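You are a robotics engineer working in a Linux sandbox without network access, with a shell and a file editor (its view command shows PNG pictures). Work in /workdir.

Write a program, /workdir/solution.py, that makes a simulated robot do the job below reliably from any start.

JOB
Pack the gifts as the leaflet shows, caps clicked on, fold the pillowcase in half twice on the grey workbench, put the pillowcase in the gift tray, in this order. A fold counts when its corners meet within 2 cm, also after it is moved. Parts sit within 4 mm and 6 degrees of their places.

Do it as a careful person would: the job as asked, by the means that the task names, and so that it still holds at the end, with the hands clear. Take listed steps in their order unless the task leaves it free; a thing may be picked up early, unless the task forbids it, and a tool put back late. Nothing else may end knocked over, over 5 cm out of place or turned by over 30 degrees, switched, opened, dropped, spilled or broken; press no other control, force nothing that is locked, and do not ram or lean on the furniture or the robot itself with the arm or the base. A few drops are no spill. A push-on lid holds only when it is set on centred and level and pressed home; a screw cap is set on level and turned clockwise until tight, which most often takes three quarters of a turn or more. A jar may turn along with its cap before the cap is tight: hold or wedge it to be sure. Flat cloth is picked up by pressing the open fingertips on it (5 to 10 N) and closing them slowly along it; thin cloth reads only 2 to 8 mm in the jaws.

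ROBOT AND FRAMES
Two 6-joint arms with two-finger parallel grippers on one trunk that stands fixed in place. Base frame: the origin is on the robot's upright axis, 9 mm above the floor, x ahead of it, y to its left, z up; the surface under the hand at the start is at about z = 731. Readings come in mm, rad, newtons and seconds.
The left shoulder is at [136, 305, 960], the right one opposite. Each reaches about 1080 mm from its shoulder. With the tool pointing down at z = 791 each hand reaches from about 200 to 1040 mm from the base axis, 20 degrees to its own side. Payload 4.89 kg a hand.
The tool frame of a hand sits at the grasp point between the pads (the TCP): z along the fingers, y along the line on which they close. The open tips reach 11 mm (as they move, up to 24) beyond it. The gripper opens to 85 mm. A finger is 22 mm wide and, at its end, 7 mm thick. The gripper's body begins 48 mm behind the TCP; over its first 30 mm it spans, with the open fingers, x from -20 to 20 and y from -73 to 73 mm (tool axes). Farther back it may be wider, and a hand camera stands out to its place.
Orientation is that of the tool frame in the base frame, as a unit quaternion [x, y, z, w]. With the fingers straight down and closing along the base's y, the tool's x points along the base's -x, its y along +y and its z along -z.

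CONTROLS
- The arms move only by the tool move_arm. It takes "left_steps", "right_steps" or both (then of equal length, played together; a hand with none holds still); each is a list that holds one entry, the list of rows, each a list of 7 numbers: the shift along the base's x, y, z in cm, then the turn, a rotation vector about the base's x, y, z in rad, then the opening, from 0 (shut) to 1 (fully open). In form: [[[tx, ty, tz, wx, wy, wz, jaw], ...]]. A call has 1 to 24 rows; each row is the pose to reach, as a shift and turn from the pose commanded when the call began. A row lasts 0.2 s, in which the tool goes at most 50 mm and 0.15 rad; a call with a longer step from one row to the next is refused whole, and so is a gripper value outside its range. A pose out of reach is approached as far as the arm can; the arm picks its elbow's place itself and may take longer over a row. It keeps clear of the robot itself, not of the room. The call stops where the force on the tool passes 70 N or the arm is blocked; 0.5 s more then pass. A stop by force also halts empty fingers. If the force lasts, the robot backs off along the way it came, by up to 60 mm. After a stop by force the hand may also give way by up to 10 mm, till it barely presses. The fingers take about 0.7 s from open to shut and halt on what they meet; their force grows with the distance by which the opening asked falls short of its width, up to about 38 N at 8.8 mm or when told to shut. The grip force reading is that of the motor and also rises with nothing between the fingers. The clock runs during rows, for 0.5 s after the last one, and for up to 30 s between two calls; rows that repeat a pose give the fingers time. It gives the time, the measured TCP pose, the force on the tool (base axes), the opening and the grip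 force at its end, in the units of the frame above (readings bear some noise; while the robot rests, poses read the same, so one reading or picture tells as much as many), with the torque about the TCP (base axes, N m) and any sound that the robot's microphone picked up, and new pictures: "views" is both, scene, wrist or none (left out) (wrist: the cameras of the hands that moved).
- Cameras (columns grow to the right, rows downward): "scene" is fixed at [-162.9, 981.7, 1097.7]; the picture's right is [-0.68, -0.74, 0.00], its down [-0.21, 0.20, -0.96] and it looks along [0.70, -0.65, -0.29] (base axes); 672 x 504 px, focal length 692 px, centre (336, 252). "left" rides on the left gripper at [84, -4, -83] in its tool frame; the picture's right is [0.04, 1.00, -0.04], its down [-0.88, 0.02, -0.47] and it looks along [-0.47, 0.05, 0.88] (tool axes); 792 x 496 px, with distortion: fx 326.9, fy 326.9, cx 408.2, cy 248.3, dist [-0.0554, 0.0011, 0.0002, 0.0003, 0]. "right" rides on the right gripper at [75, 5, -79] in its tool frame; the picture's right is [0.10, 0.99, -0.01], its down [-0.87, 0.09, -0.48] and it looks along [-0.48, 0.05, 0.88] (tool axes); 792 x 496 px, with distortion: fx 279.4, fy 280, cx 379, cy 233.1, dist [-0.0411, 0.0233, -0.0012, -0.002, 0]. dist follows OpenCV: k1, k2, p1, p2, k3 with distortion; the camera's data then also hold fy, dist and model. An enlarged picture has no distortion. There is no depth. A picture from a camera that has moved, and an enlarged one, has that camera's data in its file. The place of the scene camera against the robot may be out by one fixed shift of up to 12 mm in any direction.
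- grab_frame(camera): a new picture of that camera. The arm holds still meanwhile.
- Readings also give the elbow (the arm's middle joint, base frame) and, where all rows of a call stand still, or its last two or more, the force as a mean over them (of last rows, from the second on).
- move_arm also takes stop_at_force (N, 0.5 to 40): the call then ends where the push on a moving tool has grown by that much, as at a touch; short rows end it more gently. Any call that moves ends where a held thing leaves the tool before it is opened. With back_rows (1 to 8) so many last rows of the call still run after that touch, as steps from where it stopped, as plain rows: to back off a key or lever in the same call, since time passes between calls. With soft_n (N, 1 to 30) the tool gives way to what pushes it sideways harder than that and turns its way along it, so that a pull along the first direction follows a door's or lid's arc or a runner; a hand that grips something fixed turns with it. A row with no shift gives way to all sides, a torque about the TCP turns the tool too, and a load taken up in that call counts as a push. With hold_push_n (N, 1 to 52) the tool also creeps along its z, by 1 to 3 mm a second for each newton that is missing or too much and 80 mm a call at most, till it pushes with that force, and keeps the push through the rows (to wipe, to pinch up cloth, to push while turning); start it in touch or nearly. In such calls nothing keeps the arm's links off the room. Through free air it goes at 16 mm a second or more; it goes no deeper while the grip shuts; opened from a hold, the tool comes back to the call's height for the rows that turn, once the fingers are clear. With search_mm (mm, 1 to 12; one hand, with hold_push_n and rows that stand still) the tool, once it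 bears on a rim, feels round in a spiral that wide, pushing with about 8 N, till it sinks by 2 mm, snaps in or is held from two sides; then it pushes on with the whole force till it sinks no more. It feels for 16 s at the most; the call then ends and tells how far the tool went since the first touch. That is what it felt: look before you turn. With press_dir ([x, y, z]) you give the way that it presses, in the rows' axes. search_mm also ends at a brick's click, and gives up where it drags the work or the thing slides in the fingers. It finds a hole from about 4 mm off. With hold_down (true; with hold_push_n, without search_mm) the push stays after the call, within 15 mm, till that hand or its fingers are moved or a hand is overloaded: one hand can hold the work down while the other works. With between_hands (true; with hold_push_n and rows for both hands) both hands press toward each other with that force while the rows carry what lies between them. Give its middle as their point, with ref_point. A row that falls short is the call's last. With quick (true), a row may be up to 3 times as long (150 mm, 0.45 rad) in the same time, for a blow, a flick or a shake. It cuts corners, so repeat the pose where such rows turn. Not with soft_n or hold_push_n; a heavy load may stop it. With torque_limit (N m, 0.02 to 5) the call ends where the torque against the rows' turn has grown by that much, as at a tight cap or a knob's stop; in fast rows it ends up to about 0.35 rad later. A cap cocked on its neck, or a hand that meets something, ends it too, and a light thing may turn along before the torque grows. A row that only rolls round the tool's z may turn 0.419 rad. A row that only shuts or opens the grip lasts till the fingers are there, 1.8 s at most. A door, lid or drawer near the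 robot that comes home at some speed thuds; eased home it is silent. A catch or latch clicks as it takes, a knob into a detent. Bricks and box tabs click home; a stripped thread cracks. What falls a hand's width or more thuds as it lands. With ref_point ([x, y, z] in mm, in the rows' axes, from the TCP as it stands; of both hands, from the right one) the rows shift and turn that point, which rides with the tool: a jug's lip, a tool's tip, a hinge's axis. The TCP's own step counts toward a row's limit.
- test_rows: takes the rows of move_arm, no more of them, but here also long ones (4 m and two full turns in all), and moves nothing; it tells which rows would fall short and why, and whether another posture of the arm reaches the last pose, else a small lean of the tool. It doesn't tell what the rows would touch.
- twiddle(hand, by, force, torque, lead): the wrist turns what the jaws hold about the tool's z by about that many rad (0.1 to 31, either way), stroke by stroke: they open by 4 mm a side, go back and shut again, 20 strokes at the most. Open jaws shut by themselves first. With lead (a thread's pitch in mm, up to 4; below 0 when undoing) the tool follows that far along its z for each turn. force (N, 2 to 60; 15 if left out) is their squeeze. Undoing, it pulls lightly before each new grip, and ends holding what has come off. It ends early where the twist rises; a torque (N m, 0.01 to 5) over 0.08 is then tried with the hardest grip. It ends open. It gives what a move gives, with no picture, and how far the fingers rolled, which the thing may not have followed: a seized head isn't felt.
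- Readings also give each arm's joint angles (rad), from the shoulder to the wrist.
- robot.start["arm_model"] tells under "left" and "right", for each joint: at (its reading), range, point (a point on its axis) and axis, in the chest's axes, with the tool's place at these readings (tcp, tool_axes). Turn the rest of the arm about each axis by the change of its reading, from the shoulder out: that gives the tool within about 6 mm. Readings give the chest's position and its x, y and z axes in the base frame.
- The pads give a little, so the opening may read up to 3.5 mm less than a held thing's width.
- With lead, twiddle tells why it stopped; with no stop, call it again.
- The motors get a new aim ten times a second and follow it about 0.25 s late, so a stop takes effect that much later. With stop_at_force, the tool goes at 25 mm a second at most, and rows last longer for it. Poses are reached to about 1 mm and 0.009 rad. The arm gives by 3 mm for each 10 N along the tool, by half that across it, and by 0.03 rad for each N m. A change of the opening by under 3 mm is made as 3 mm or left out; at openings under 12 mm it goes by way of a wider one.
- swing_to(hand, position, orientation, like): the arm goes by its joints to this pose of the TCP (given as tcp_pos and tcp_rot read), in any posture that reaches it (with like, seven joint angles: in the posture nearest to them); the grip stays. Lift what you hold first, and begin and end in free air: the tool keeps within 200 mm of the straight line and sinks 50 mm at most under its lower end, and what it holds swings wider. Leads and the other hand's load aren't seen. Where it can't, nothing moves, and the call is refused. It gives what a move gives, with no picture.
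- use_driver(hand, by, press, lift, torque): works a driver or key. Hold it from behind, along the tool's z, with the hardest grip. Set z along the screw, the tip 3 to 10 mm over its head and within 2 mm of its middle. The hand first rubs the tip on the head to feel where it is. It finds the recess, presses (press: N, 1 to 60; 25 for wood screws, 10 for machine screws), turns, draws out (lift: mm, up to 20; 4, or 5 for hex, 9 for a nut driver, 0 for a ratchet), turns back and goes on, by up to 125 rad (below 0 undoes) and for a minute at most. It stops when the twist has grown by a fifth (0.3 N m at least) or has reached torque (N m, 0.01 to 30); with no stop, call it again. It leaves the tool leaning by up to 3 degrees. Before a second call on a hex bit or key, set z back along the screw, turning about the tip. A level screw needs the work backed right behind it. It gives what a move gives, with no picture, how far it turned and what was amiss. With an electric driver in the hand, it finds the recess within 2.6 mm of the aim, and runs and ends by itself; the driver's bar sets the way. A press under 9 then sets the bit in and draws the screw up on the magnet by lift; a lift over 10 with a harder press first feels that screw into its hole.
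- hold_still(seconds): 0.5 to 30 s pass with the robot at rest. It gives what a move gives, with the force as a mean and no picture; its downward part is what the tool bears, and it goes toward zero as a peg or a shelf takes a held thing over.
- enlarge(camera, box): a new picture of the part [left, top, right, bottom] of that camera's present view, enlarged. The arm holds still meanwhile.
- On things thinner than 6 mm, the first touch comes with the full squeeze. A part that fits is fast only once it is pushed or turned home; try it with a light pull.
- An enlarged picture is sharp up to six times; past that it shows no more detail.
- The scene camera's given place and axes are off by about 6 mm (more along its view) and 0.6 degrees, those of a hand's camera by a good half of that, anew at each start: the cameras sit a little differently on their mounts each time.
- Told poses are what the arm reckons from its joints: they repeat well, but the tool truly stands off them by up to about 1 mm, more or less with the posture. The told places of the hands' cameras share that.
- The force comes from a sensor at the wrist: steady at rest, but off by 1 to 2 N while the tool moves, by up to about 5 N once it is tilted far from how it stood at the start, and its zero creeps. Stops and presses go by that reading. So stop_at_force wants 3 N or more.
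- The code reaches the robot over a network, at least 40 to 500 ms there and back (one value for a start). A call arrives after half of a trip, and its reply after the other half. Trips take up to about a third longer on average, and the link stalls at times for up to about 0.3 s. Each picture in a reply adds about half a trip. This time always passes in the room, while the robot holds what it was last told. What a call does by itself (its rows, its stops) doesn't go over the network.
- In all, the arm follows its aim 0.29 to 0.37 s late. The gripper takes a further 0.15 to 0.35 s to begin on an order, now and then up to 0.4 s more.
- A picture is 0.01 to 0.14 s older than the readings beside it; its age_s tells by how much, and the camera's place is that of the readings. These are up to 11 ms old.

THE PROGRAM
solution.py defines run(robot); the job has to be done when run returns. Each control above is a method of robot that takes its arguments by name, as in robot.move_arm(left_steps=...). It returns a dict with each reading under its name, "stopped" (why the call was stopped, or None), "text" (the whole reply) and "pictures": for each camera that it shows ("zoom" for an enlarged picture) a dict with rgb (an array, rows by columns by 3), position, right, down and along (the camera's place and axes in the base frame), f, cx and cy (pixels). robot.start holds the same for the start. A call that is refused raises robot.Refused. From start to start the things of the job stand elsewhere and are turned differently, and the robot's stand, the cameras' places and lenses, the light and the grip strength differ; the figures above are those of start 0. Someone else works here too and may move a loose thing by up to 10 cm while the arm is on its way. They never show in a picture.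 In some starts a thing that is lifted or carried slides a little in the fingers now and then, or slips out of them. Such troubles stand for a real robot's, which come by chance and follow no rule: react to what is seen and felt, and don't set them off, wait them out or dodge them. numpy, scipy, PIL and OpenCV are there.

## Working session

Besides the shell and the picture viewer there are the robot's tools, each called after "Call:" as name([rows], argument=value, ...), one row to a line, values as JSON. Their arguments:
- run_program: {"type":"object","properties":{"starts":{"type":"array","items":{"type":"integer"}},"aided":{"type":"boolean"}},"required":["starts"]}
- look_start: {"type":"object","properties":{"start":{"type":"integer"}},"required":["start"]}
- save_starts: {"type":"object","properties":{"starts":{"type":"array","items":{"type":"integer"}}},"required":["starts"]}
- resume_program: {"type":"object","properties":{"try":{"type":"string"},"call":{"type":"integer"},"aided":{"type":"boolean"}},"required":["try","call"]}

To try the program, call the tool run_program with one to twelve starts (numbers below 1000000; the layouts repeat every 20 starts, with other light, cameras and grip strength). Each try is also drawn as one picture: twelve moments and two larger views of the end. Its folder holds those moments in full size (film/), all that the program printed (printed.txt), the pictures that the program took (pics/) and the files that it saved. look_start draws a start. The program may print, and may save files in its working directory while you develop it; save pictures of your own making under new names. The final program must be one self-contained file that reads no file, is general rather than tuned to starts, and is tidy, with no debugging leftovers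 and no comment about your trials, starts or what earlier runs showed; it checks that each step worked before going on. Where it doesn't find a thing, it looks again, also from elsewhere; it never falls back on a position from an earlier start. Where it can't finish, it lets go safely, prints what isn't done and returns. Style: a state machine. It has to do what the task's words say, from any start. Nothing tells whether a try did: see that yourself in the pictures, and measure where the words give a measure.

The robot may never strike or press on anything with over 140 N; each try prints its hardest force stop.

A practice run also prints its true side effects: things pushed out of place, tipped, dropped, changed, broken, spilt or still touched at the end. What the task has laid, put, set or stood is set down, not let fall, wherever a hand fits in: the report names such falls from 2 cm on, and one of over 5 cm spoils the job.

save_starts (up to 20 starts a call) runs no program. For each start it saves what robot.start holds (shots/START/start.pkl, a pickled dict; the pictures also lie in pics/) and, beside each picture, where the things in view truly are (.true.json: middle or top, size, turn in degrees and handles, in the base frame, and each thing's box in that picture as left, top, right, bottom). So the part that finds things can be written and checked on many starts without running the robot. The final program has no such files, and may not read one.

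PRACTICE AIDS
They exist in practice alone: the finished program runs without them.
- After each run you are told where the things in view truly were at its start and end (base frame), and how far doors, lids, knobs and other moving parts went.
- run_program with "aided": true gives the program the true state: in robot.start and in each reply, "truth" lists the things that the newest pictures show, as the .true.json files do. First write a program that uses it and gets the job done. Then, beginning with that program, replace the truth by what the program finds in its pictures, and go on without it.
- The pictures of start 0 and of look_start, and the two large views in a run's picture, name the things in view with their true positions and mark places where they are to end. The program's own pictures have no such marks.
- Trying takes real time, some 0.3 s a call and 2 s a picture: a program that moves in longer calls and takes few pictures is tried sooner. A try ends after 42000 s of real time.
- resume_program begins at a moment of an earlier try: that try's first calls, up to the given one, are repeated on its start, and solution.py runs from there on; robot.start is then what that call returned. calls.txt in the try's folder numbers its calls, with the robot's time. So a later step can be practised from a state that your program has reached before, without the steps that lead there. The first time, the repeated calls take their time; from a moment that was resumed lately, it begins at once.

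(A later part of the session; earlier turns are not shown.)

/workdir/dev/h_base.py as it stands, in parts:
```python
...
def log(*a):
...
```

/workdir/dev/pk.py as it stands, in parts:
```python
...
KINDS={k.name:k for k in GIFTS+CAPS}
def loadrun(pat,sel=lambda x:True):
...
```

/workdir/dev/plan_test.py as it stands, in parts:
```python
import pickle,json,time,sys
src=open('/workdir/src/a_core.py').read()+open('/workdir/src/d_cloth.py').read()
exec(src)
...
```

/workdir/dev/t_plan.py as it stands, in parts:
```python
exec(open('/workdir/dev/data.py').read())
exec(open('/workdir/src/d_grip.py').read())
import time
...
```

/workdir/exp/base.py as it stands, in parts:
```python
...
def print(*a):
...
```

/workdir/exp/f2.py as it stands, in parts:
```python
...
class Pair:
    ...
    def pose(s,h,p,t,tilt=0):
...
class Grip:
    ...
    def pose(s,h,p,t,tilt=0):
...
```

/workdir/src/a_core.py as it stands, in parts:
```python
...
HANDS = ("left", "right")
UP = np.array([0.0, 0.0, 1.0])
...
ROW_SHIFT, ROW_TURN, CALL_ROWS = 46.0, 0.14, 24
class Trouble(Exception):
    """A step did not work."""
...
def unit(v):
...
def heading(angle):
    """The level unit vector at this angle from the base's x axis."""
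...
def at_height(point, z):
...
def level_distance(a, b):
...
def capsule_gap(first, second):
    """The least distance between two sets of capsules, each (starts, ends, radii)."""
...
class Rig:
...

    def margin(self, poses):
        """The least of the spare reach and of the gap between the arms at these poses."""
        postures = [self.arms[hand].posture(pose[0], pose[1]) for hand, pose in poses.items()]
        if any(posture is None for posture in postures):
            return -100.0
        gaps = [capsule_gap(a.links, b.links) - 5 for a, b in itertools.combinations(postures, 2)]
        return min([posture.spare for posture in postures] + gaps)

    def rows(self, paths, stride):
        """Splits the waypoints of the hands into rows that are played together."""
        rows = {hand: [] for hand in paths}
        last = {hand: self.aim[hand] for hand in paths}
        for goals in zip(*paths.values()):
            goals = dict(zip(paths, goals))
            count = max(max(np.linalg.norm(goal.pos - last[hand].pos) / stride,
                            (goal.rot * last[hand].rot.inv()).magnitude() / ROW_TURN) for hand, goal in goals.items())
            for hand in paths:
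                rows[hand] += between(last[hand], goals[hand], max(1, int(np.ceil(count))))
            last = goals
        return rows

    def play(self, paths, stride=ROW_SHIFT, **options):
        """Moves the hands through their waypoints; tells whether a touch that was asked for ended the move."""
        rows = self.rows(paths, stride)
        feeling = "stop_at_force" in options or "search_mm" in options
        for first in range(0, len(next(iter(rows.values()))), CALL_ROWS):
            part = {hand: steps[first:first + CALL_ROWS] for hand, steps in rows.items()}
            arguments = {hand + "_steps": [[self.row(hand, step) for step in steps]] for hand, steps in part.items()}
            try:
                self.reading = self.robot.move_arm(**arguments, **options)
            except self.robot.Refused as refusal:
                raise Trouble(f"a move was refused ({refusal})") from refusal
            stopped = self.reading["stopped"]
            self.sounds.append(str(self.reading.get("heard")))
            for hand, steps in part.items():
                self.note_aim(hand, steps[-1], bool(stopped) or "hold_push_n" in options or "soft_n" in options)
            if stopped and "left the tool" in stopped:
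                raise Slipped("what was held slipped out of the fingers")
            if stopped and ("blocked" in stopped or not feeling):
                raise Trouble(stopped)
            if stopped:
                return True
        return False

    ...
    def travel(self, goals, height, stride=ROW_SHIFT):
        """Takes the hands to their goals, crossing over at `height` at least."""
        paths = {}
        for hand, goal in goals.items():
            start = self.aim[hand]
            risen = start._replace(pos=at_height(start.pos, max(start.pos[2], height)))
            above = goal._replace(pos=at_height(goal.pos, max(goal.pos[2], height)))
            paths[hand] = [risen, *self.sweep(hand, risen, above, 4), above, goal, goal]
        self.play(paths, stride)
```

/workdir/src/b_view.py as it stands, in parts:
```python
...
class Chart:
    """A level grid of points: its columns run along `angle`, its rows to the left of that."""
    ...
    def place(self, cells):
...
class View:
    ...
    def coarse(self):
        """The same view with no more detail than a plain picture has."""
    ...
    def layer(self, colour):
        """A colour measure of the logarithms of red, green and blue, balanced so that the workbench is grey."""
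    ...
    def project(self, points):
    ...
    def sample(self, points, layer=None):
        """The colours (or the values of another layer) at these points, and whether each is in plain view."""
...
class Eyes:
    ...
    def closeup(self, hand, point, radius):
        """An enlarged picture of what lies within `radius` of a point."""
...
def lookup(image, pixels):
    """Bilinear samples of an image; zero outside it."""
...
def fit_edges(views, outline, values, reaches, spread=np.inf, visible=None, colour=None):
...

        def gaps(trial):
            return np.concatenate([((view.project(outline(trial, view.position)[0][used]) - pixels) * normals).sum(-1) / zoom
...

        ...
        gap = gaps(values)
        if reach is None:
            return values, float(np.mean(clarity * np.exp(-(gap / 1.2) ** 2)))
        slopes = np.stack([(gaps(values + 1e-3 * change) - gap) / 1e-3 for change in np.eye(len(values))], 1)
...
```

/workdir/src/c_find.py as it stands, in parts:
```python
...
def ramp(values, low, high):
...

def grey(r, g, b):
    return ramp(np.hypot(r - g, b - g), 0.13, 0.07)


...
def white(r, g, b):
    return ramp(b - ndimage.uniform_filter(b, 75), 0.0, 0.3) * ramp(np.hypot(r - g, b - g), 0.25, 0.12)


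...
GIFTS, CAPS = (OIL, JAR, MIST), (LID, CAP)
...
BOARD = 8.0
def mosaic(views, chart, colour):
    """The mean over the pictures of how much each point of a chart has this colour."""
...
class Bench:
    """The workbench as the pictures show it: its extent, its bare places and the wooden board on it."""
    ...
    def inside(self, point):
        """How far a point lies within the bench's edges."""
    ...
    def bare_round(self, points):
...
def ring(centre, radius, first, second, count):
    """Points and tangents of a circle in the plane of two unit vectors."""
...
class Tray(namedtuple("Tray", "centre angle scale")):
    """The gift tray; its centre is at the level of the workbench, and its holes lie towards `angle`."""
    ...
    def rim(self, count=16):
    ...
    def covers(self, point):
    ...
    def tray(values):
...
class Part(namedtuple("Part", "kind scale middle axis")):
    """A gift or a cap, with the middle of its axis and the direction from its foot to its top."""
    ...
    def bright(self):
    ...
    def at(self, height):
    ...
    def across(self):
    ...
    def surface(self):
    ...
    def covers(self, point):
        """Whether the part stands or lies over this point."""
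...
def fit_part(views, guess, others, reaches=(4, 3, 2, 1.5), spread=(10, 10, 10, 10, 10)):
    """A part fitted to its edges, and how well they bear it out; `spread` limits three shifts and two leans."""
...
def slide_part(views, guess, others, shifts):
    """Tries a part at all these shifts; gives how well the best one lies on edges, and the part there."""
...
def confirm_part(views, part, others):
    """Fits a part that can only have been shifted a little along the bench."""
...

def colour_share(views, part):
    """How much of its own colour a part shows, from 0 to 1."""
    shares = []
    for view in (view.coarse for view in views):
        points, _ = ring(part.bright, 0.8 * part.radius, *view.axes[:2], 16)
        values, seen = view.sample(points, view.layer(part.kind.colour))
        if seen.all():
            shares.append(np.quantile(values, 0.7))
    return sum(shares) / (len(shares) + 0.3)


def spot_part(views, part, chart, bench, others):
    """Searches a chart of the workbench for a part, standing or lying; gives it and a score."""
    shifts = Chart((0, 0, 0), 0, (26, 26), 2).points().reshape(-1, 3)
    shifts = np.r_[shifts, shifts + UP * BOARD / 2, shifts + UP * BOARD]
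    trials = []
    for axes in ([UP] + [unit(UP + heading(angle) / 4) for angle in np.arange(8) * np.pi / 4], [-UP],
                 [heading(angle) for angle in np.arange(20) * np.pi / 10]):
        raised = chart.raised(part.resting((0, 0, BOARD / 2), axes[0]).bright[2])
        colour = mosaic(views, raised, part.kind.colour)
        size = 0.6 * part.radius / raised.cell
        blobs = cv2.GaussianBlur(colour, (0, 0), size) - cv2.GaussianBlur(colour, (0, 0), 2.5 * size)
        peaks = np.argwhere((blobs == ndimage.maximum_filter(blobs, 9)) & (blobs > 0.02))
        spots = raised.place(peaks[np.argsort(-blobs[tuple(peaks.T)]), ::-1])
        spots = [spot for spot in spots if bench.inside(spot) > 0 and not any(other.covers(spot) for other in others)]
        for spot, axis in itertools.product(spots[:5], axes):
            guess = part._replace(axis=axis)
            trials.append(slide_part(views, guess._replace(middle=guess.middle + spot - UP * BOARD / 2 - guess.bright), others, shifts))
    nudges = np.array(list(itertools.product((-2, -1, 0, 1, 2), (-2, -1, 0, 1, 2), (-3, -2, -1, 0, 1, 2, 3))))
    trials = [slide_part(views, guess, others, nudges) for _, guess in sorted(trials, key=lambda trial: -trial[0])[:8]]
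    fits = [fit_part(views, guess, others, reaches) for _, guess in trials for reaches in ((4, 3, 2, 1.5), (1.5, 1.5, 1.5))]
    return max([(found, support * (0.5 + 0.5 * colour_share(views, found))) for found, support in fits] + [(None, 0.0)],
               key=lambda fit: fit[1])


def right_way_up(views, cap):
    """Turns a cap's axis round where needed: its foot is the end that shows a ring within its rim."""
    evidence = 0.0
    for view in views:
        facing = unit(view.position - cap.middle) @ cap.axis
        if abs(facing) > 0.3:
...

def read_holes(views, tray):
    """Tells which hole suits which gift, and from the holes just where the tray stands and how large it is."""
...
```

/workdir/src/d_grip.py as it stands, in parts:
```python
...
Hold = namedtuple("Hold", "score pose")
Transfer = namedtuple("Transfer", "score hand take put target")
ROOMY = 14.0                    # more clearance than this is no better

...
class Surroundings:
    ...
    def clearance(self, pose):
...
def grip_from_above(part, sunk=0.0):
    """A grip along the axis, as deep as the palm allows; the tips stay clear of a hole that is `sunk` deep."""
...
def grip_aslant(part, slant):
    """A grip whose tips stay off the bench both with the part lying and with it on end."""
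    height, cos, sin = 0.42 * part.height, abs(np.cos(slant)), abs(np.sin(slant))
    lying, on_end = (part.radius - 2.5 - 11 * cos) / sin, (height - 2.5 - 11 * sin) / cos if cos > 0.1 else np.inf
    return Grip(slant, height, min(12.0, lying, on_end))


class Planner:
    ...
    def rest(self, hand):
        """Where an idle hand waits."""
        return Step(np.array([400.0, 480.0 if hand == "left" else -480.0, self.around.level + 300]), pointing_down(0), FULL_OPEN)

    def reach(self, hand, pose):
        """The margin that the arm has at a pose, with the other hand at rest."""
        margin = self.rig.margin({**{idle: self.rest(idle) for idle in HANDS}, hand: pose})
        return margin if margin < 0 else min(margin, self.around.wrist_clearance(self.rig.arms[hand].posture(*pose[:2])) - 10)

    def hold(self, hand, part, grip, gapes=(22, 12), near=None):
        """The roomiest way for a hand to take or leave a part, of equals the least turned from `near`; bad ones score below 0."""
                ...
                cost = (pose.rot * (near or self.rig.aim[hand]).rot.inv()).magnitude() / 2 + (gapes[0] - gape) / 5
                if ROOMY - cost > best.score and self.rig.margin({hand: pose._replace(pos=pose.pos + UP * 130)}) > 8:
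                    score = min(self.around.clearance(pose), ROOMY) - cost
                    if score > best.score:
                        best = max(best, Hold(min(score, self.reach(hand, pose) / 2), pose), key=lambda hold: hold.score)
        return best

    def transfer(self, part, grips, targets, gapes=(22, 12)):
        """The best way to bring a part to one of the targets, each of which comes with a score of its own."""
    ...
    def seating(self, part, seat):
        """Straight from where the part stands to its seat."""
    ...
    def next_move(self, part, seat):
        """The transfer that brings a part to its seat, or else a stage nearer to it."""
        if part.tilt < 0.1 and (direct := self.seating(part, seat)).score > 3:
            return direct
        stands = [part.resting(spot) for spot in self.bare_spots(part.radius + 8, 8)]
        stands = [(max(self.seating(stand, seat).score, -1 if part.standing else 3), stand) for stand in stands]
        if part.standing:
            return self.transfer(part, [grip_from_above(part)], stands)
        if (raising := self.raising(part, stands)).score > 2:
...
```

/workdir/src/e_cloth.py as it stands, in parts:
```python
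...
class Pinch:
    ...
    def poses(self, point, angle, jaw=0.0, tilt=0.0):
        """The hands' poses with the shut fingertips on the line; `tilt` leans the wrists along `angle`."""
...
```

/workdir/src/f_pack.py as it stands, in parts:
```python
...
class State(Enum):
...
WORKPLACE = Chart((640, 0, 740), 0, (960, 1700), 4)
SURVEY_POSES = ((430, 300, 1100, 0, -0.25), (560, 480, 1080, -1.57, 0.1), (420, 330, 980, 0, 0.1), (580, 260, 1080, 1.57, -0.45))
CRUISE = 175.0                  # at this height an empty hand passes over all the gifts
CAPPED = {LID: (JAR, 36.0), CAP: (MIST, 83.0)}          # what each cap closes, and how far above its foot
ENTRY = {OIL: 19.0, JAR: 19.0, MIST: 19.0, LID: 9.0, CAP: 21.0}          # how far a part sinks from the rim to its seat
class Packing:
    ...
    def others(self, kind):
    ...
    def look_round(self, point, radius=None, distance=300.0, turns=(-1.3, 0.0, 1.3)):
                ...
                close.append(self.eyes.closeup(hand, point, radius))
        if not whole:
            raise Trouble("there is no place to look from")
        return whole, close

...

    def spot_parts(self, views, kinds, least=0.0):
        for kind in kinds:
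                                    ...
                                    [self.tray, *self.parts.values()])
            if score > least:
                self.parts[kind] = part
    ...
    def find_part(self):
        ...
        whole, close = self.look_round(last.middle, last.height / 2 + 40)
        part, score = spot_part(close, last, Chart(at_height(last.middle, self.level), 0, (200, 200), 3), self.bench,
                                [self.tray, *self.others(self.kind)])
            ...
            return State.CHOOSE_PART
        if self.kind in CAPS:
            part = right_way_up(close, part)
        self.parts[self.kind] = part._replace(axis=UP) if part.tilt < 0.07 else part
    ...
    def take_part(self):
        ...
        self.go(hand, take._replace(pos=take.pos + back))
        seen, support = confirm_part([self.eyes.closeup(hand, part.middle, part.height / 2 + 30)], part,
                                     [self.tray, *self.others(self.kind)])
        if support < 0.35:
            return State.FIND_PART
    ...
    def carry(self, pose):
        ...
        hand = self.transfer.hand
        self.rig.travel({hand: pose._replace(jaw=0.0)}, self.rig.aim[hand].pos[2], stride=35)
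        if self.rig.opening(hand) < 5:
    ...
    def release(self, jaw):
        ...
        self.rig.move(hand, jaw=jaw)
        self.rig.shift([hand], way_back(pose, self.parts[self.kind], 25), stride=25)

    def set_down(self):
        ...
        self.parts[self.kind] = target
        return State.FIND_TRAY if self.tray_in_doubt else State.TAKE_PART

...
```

View /workdir/v/a.jpg

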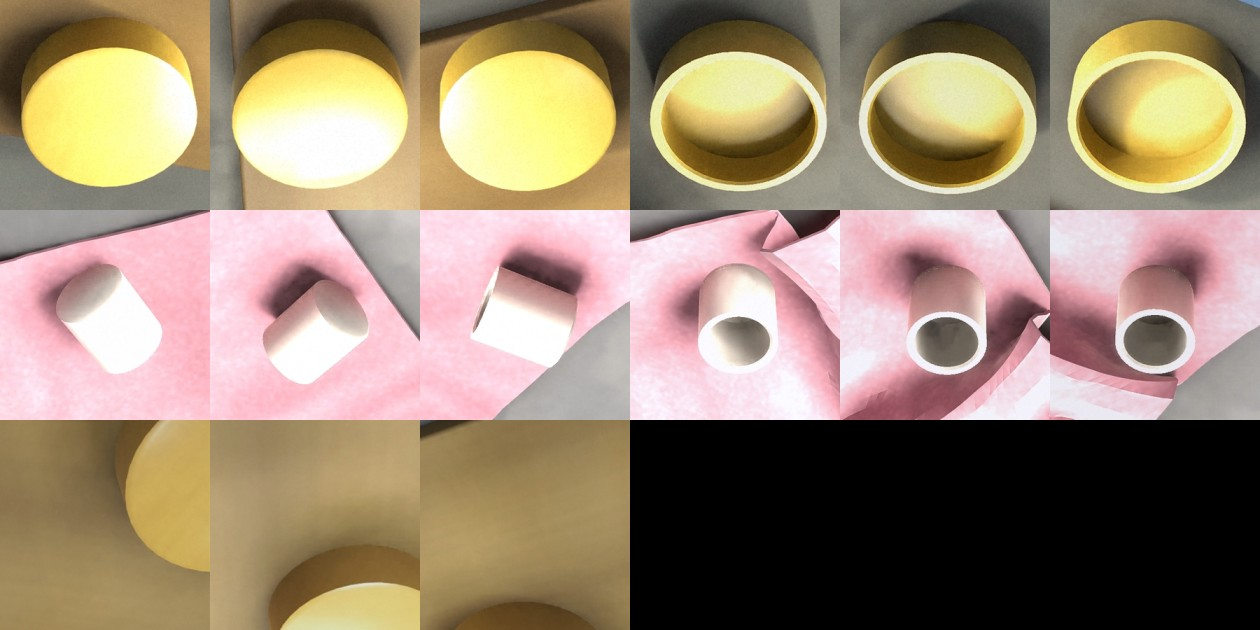

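```bash
cd /workdir && python3 - <<'E'
p='/workdir/src/a_core.py'; s=open(p).read()
s=s.replace("max(1, int(np.ceil(count))))","max(1, int(np.ceil(count - 0.03))))")
a=s.index("        rows = self.rows(paths, stride)\n        feeling"); b=s.index("            arguments = {hand")
s=s[:a]+'''        feeling = "stop_at_force" in options or "search_mm" in options
        while all(paths.values()):
            rows = self.rows(paths, stride)
            part = {hand: steps[:CALL_ROWS] for hand, steps in rows.items()}
            paths = {hand: steps[CALL_ROWS:] for hand, steps in rows.items()}
'''+s[b:]
s=s.replace('''        self.play(paths, stride)
''','''        for steps in list(zip(*paths.values()))[1:]:
            if self.arm_gap({**self.aim, **dict(zip(paths, steps))}) < min(self.arm_gap(self.aim), 0) - 5:
                raise Trouble("one arm is in the way of the other")
        self.play(paths, stride)
''')
a=s.index("    def margin(self"); b=s.index("    def rows(self")
s=s[:a]+'''    def spare_reach(self, hand, pose):
        posture = self.arms[hand].posture(pose.pos, pose.rot)
        return posture.spare if posture else -100.0

    def arm_gap(self, poses):
        postures = [self.arms[hand].posture(pose.pos, pose.rot) for hand, pose in poses.items()]
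        return capsule_gap(*(posture.links for posture in postures)) if len(postures) == 2 and all(postures) else np.inf

    def margin(self, poses, gap=5.0):
        """The least of the spare reach at these poses and of what the arms have to spare beyond a gap between them."""
        return min(*(self.spare_reach(hand, pose) for hand, pose in poses.items()), self.arm_gap(poses) - gap)

'''+s[b:]
open(p,'w').write(s)

p='/workdir/src/d_grip.py'; s=open(p).read()
s=s.replace("np.array([400.0, 480.0 if hand == \"left\" else -480.0,","np.array([380.0, 540.0 if hand == \"left\" else -540.0,")
s=s.replace("for idle in HANDS}, hand: pose})","for idle in HANDS}, hand: pose}, gap=60)")
s=s.replace('''                if ROOMY - cost > best.score and self.rig.margin({hand: pose._replace(pos=pose.pos + UP * 130)}) > 8:
                    score = min(self.around.clearance(pose), ROOMY) - cost
                    if score > best.score:
                        best = max(best, Hold(min(score, self.reach(hand, pose) / 2), pose), key=lambda hold: hold.score)''','''                raised = pose._replace(pos=at_height(pose.pos, self.around.level + CRUISE + 30))
                if ROOMY - cost > best.score and self.rig.spare_reach(hand, raised) > 0:
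                    score = min(self.around.clearance(pose), ROOMY) - cost
                    if score > best.score and (reach := min(self.reach(hand, pose), self.reach(hand, raised))) > 0:
                        best = max(best, Hold(min(score, reach / 2), pose), key=lambda hold: hold.score)''')
s=s.replace('''ROOMY = 14.0 ''','''CRUISE = 175.0                  # at this height an empty hand passes over all the gifts
ROOMY = 14.0 ''')
s=s.replace('''    """A grip whose tips stay off the bench both with the part lying and with it on end."""''','''    """A grip whose tips stay off the bench, or off cloth on it, both with the part lying and with it on end."""''')
s=s.replace("(part.radius - 2.5 - 11 * cos) / sin","(part.radius - 4.5 - 11 * cos) / sin")
s=s.replace("if part.tilt < 0.1 and (direct := self.seating(part, seat)).score > 3:","if part.tilt < 0.1 and (direct := self.seating(part, seat)).score > 4:")
s=s.replace('''        if part.standing:
            return self.transfer(part, [grip_from_above(part)], stands)''','''        if part.standing:
            return self.transfer(part, [grip_from_above(part)], [(score, stand) for score, stand in stands if score > 4])''')
s=s.replace("max(self.seating(stand, seat).score, -1 if part.standing else 3)","max(self.seating(stand, seat).score, 3)")
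open(p,'w').write(s)

p='/workdir/src/b_view.py'; s=open(p).read()
s=s.replace("return values, float(np.mean(clarity * np.exp(-(gap / 1.2) ** 2)))","return values, float(np.sum(clarity * np.exp(-(gap / 1.2) ** 2)) / max(len(gap), 25 * min(len(views), 3)))")
open(p,'w').write(s)

p='/workdir/src/c_find.py'; s=open(p).read()
s=s.replace('''    return ramp(np.hypot(r - g, b - g), 0.13, 0.07)''','''    return ramp(np.hypot(r - g, b - g), 0.13, 0.07) * np.where(g > np.log(245), 0.45, 1).astype(np.float32)''')
s=s.replace('''def grey(r, g, b):
''','''def grey(r, g, b):
    """Where the picture is blown out, it may be grey or not."""
''')
s=s.replace('''    return ramp(b - ndimage.uniform_filter(b, 75), 0.0, 0.3) * ramp(np.hypot(r - g, b - g), 0.25, 0.12)''','''    least = np.minimum(np.minimum(r, g), b)
    return ramp(least - ndimage.uniform_filter(least, 75), 0.0, 0.25) * ramp(np.hypot(r - g, b - g), 0.25, 0.12)''')
a=s.index("def colour_share"); b=s.index("def read_holes")
s=s[:a]+'''def colour_share(views, part):
    """How much of its own colour a part shows, from 0 to 1."""
    points = part.middle + 0.85 * (part.surface() - part.middle)
    samples = [view.coarse.sample(points, view.coarse.layer(part.kind.colour)) for view in views]
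    shares = [np.quantile(values, 0.85) for values, seen in samples if seen.mean() > 0.7]
    return sum(shares) / (len(shares) + 0.1)


def spot_part(views, part, chart, bench, others, thorough=False):
    """Searches a chart of the workbench for a part, standing or lying; gives it and a score.

    It tries the part's outline where its colour shows, and in a thorough search everywhere.
    """
    def free(point):
        return bench.inside(point) > 0 and not any(other.covers(point) for other in others)

    def merit(found, support):
        resting = -6 < found.lowest - chart.centre[2] < BOARD + 7
        return support * (0.6 + 0.4 * colour_share(views, found)) * resting * free(found.middle)

    nearby = np.concatenate([Chart(UP * up, 0, (26, 26), 2).points().reshape(-1, 3) for up in (0, BOARD / 2, BOARD)])
    trials = []
    for axes in ([UP], [unit(UP + heading(angle) / 4) for angle in np.arange(8) * np.pi / 4], [-UP],
                 [heading(angle) for angle in np.arange(20) * np.pi / 10]):
        raised = chart.raised(part.resting((0, 0, BOARD / 2), axes[0]).bright[2])
        colour = mosaic(views, raised, part.kind.colour)
        size = 0.6 * part.radius / raised.cell
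        blobs = cv2.GaussianBlur(colour, (0, 0), size) - cv2.GaussianBlur(colour, (0, 0), 2.5 * size)
        peaks = np.argwhere((blobs == ndimage.maximum_filter(blobs, 9)) & (blobs > 0.02))
        spots = filter(free, raised.place(peaks[np.argsort(-blobs[tuple(peaks.T)]), ::-1]))
        for spot, axis in itertools.product(itertools.islice(spots, 5), axes):
            guess = part.resting(chart.centre, axis)
            trials.append(slide_part(views, guess, others, nearby + at_height(spot - guess.bright, 0)))
        for axis in axes if thorough else ():
            trials.append(slide_part(views, part.resting(chart.centre + UP * 3, axis), [], chart.points().reshape(-1, 3) - chart.centre))
    nudges = np.array(list(itertools.product(range(-2, 3), range(-2, 3), range(-4, 5))))
    trials = sorted((trial for trial in trials if free(trial[1].middle)), key=lambda trial: -trial[0])[:10]
    guesses = [slide_part(views, guess, others, nudges)[1] for _, guess in trials]
    fits = [fit_part(views, guess, others, reaches) for guess in guesses for reaches in ((4, 3, 2, 1.5), (1.5, 1.5, 1.5))]
    return max([(fit[0], merit(*fit)) for fit in fits] + [(None, 0.0)], key=lambda fit: fit[1])


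def right_way_up(views, cap):
    """Turns a cap's axis round where needed: its foot is the end that shows a sharp ring within its rim."""
    evidence = 0.0
    for view in views:
        facing = unit(view.position - cap.middle) @ cap.axis
        if abs(facing) > 0.35:
            part, _ = fit_part([view], cap, [], (1.5, 1.5), (1, 1, 1, 0.3, 0.3))
            rings = [ring(part.at(part.height * (facing > 0)), part.radius - inset, *part.across(), 36)[0]
                     for inset in np.arange(1.2, 5.5, 0.3)]
            light = np.log(lookup(view.smooth, view.project(rings)).mean(-1) + 12)
            steps = abs(light[4:] - light[:-4])
            evidence -= facing ** 3 * (min(np.median(steps.max(0) - steps.min(0)), 0.2) - 0.1)
    return cap if evidence > 0 else cap._replace(axis=-cap.axis)


'''+s[b:]
open(p,'w').write(s)
p='/workdir/src/f_pack.py'; s=open(p).read()
s=s.replace('''CRUISE = 175.0                  # at this height an empty hand passes over all the gifts
''','')
s=s.replace("stride=35","stride=25")
a=s.index("        part, score = spot_part(close, last"); b=s.index("        if self.kind in CAPS:\n            part = right")
s=s[:a]+'''        others, place = [self.tray, *self.others(self.kind)], at_height(last.middle, self.level)
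        part, score = spot_part(close, last, Chart(place, 0, (130, 130), 2.5), self.bench, others, thorough=True)
        if score < 0.5 or level_distance(part.middle, last.middle) > 35:
            self.parts[self.kind], score = spot_part(whole, last, Chart(place, 0, (330, 330), 3), self.bench, others, thorough=True)
            if score < 0.35 or level_distance(self.parts[self.kind].middle, last.middle) < 10:
                return State.SEARCH_PARTS
            return State.FIND_PART
'''+s[b:]
s=s.replace("def spot_parts(self, views, kinds, least=0.0):","def spot_parts(self, views, kinds):").replace("if score > least:","if score > 0:")
open(p,'w').write(s)
E
cat > dev/t_find.py <<'E'
exec(open('/workdir/dev/pk.py').read())
import time
cv2.setNumThreads(1)
_m=np.median; EV=[]
for run in sys.argv[1:]:
    d,V=loadrun(run,lambda x:x['tag']=='SURVEY' and not x['zoom']); zt=d['truth']['grey workbench_top']['top'][2]
    B=Bench(V,WORKPLACE.raised(zt-740)); C=np.array(V[-1].x['truth']['pillowcase']['own_corners']); u=np.linspace(.1,.9,9)[:,None,None]
    print(run,'bare on cloth',B.bare_round(C[0]+u*(C[1]-C[0])+u.transpose(1,0,2)*(C[3]-C[0])).max())
    d,V=loadrun(run,lambda x:x['tag']=='FIND_PART'); G=[[V[0]]]
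    for v in V[1:]:
        if v.x['kind']==G[-1][0].x['kind'] and np.allclose(v.x['parts'][v.x['kind']][0],G[-1][0].x['parts'][v.x['kind']][0]): G[-1].append(v)
        else: G.append([v])
    del V
    while G:
        g=G.pop(0); x=g[-1].x; kind=KINDS[x['kind']]; t=x['truth'][kind.name]; tray=Tray(*x['tray']); P={n:Part(KINDS[n],tray.scale,*p) for n,p in x['parts'].items()}
        last=P.pop(kind.name); place=at_height(last.middle,zt); out=[]; off=level_distance(place,t['centre'])
        for z,size,cell in ((True,130,2.5),(False,330,3)):
            W=[v for v in g if v.x['zoom']==z]; t0=time.time()
            if not z and off<20 and kind not in CAPS: continue
            p,sc=spot_part(W,last,Chart(place,0,(size,size),cell),B,[tray,*P.values()],True)
            if p is None: out.append('none'); continue
            if kind in CAPS and z:
                EV=[]; np.median=lambda a,**k:(EV.append(_m(a)) if len(a)==36 and _m(a)<1.5 else 0,_m(a,**k))[1]; p=right_way_up(W,p); np.median=_m; out.append(str(np.int32(np.array(EV)*100)))
            out.append('e%.0f t%d %.2f %.0fs'%(np.linalg.norm(p.middle-t['centre']),np.degrees(p.tilt),sc,time.time()-t0))
        print('  ',kind.name[-6:],'off %d t%d:'%(off,t['tilt']),' | '.join(out),flush=True)
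E
(python3 dev/t_find.py 031_start2002 031_start2009 > /tmp/o1 2>&1 & python3 dev/t_find.py 031_start2010 031_start2005 031_start2008 > /tmp/o2 2>&1; wait; cat /tmp/o1 /tmp/o2)
```

```text
031_start2002 bare on cloth 0.0
   bottle off 0 t0: e1 t0 0.78 2s
   lm jar off 0 t12: e1 t14 0.79 1s
   bottle off 1 t0: e1 t0 0.80 2s
   lm lid off 0 t0: [1 0] | e1 t0 0.89 1s | e1 t179 0.85 2s
   ay cap off 0 t0: [0 0 0] | e1 t0 0.88 1s | e1 t179 0.81 2s
   ay cap off 30 t88: [3 3] | e1 t87 0.88 1s | e1 t90 0.74 2s
   ay cap off 0 t178: [38 64 70] | e1 t177 0.86 1s | e1 t2 0.76 2s
   ay cap off 580 t178: [ 3  3 14] | e541 t14 0.33 1s | e466 t97 0.37 2s
   ay cap off 346 t178: [ 1 28] | e376 t165 0.31 1s | e475 t18 0.33 1s
   ay cap off 42 t178: [ 5 67 71] | e1 t177 0.83 1s | e1 t177 0.73 2s
   ay cap off 595 t178: [1 2] | e558 t14 0.17 1s | e554 t19 0.28 1s
   ay cap off 357 t178: [] | e370 t98 0.28 1s | e465 t94 0.42 1s
   ay cap off 467 t178: [1] | e458 t19 0.53 0s | e419 t83 0.53 1s
   ay cap off 494 t178: [107] | e500 t163 0.70 0s | e575 t21 0.60 1s
   ay cap off 438 t178: [102] | e494 t173 0.70 0s | e549 t11 0.65 1s
   ay cap off 398 t178: [1 1 0] | e482 t23 0.12 1s | e528 t18 0.28 2s
   ay cap off 42 t178: [ 6 66 66] | e1 t177 0.83 1s | e1 t177 0.72 2s
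031_start2009 bare on cloth 0.0
   bottle off 0 t90: e1 t89 0.70 2s
   lm jar off 0 t0: e1 t0 0.83 2s
   bottle off 0 t0: e1 t0 0.73 2s
   lm lid off 0 t0: [2 3 2] | e1 t0 0.81 1s | e1 t0 0.85 2s
   ay cap off 0 t0: [1 2 1] | e1 t0 0.81 1s | e0 t0 0.83 2s
   ay cap off 44 t0: [0 0 3] | e1 t0 0.90 1s | e1 t0 0.92 2s
   ay cap off 0 t0: [1 0 0] | e1 t0 0.93 1s | e1 t1 0.93 2s
031_start2010 bare on cloth 0.0
   bottle off 0 t0: e1 t0 0.72 2s
   lm jar off 0 t17: e1 t17 0.83 2s
   bottle off 0 t0: e1 t0 0.61 2s
   lm lid off 0 t0: [1 3 1] | e1 t1 0.88 1s | e1 t179 0.86 2s
   lm lid off 2 t180: [51 45 28] | e2 t179 0.88 1s | e1 t178 0.86 2s
   ay cap off 1 t0: [0 0 1] | e1 t0 0.86 1s | e1 t0 0.83 2s
031_start2005 bare on cloth 0.0
   bottle off 0 t0: e1 t0 0.74 2s
   lm jar off 0 t0: e1 t1 0.82 2s
   lm jar off 99 t0: e140 t89 0.11 2s | e1 t2 0.76 4s
   lm jar off 0 t0: e1 t1 0.82 2s
   bottle off 0 t0: e1 t0 0.74 2s
   lm lid off 0 t0: [2 2 1] | e2 t0 0.84 1s | e1 t0 0.77 2s
   lm lid off 86 t0: [0 0 0] | e2 t1 0.40 1s | e1 t179 0.82 2s
   lm lid off 0 t0: [1 2 2] | e1 t0 0.81 1s | e1 t0 0.78 2s
   ay cap off 1 t90: [ 3 38] | e2 t89 0.85 1s | e2 t88 0.74 2s
031_start2008 bare on cloth 0.0
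   bottle off 0 t0: e1 t0 0.73 1s
   lm jar off 1 t16: e1 t16 0.81 1s
   bottle off 0 t0: e1 t0 0.60 2s
   lm lid off 0 t0: [1 3 1] | e1 t0 0.89 1s | e1 t0 0.84 2s
   ay cap off 1 t0: [1 1 1] | e2 t0 0.77 1s | e1 t179 0.86 2s
   ay cap off 71 t90: [ 0 40] | e2 t88 0.85 1s | e1 t89 0.77 2s
   ay cap off 0 t90: [ 4 35] | e1 t88 0.87 1s | e1 t90 0.76 2s
```

```bash
cd /workdir && python3 - <<'E'
p='/workdir/src/c_find.py'; s=open(p).read()
s=s.replace("min(np.median(steps.max(0) - steps.min(0)), 0.2) - 0.1","min(np.quantile(steps.max(0) - steps.min(0), 0.6), 0.25) - 0.1")
open(p,'w').write(s)
p='/workdir/src/f_pack.py'; s=open(p).read()
s=s.replace('''        if not whole:
            raise Trouble("there is no place to look from")
        return whole, close''','''        return (whole, close) if len(whole) > 1 else ([], [])''')
s=s.replace('''        seen, support = confirm_part([self.eyes.closeup(hand, part.middle, part.height / 2 + 30)], part,
                                     [self.tray, *self.others(self.kind)])
        if support < 0.35:''','''        views = [self.eyes.closeup(hand, part.middle, part.height / 2 + 30)]
        seen, support = confirm_part(views, part, [self.tray, *self.others(self.kind)])
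        if support < 0.4:''')
s=s.replace('''        return State.FIND_TRAY if self.tray_in_doubt else State.TAKE_PART''','''        if self.tray_in_doubt:
            return State.FIND_TRAY
        return State.TAKE_PART if put.rot.apply(UP)[2] < -0.99 and target.standing else State.FIND_PART''')
s=s.replace('''        others, place = [self.tray''','''        if not whole:
            return State.SEARCH_PARTS
        others, place = [self.tray''')
open(p,'w').write(s)
E
ls runs | grep -E "^02[0-3]" | tr '\n' ' '; grep -h "^CL" runs/023*/log.txt | grep -E "f2|tray|^CL \(" | cut -c1-170; ls runs/023_start0/pics; cat dev/h_key.py | head -20 | cut -c1-200
```

```text
020_start0 020_start12 020_start14 020_start2 020_start7 020_start9 021_start0 021_start1028 021_start1068 021_start1088 021_start1148 021_start1168 021_start14 021_start16 021_start17 021_start18 021_start2 021_start3 022_start0 022_start1028 022_start1068 022_start1088 022_start12 022_start14 022_start16 022_start17 022_start18 022_start2 022_start7 022_start9 023_start0 023_start1028 023_start1068 023_start1088 023_start16 023_start17 023_start18 023_start9 CL ((14, 4, 23, 152, -2), (85, 25, 20))
CL f2 L 5 D 8 [4.3, 3.1] (-119 -2 1) (-119 -12 1) (-98 -3 1) (-104 1 4) top 51 open 0.25 d03 15 d12 22 max 22
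CL tray (-46 1 1) (-46 -11 1) (-4 -8 2) (-40 3 6) top 37 open 0.19 d03 8 d12 42 max 43
CL ((14, 4, 23, 152, -2), (65, 25, 15))
CL f2 L 3 D 9 [7.6, 3.2] (-120 -4 3) (-116 5 0) (-109 10 0) (-106 -1 7) top 32 open 0.27 d03 14 d12 8 max 18
CL tray (-58 -9 3) (-55 -1 1) (-24 -4 1) (-47 -6 6) top 34 open 0.24 d03 12 d12 31 max 33
CL ((14, 4, 23, 152, 1), (75, 25, 15))
CL f2 L -4 D -10 [11.2, 6.7] (-138 -10 1) (-117 -9 1) (-109 0 0) (-126 -9 5) top 35 open 0.27 d03 12 d12 12 max 30
CL tray (-44 0 1) (-20 -3 1) (-18 -11 1) (-37 0 3) top 39 open 0.21 d03 7 d12 8 max 28
CL ((14, 2, 30, 165, 0), (75, 40, 15))
CL f2 L -16 D -12 [3.9, 3.9] (-132 -22 0) (-114 -7 0) (-101 4 0) (-122 -18 5) top 30 open 0.28 d03 12 d12 17 max 40
CL tray (-57 -19 1) (-46 -6 4) (-39 -2 1) (-49 -12 7) top 36 open 0.21 d03 12 d12 7 max 24
CL ((14, 4, 23, 152, -2), (75, 25, 15))
CL f2 L 1 D 13 [7.2, 3.5] (-120 -3 4) (-115 5 2) (-111 9 1) (-110 -1 8) top 34 open 0.27 d03 10 d12 5 max 15
CL tray (-47 0 4) (-45 6 2) (-43 9 1) (-42 0 6) top 31 open 0.25 d03 5 d12 4 max 10
CL ((14, 4, 23, 152, 1), (75, 40, 15))
CL f2 L -5 D -9 [12.9, 3.7] (-137 -10 1) (-121 -11 1) (-112 -1 1) (-123 -7 7) top 37 open 0.28 d03 15 d12 13 max 26
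CL tray (-34 -5 1) (-17 -13 2) (-91 -44 1) (-32 -1 7) top 47 open 0.26 d03 7 d12 80 max 80
CL ((14, 2, 30, 165, 0), (85, 25, 20))
CL f2 L -3 D -8 [4.3, 5.1] (-149 -23 0) (-119 -15 0) (-106 -4 0) (-119 -10 3) top 36 open 0.29 d03 32 d12 17 max 47
CL tray (-54 -23 1) (-22 -14 5) (-25 -1 1) (-28 4 2) top 45 open 0.19 d03 36 d12 13 max 36
CL ((14, 4, 23, 152, -2), (75, 40, 15))
CL f2 L -5 D 7 [4.2, 3.0] (-118 3 2) (-113 8 1) (-105 11 1) (-108 1 8) top 38 open 0.28 d03 11 d12 7 max 14
CL tray (-59 -6 3) (-57 -5 1) (-51 -1 1) (-50 -8 8) top 35 open 0.24 d03 10 d12 7 max 10
000_left.json
000_left.png
000_right.json
000_right.png
000_scene.json
000_scene.png
012_right.json
012_right.png
014_left.json
014_left.png
015_right.json
015_right.png
021_left.json
021_left.png
021_right.json
021_right.png
027_right.json
027_right.png
036_zoom.json
036_zoom.png
040_zoom.json
040_zoom.png
043_right.json
043_right.png
049_right.json
049_right.png
KEY={3: (344.9, 265.9), 1188: (275.7, 285.2), 1128: (309.2, 330.1), 8: (342.5, 295.2), 5: (275.0, 297.2), 17: (296.5, 352.3), 1068: (270.7, 274.2), 1228: (332.3, 269.4), 1048: (310.8, 321.3), 9: (296.
def start_number(robot):
    p=robot.start["pictures"]; return min(KEY,key=lambda k:abs(KEY[k][0]-p["left"]["f"])+abs(KEY[k][1]-p["right"]["f"]))
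```

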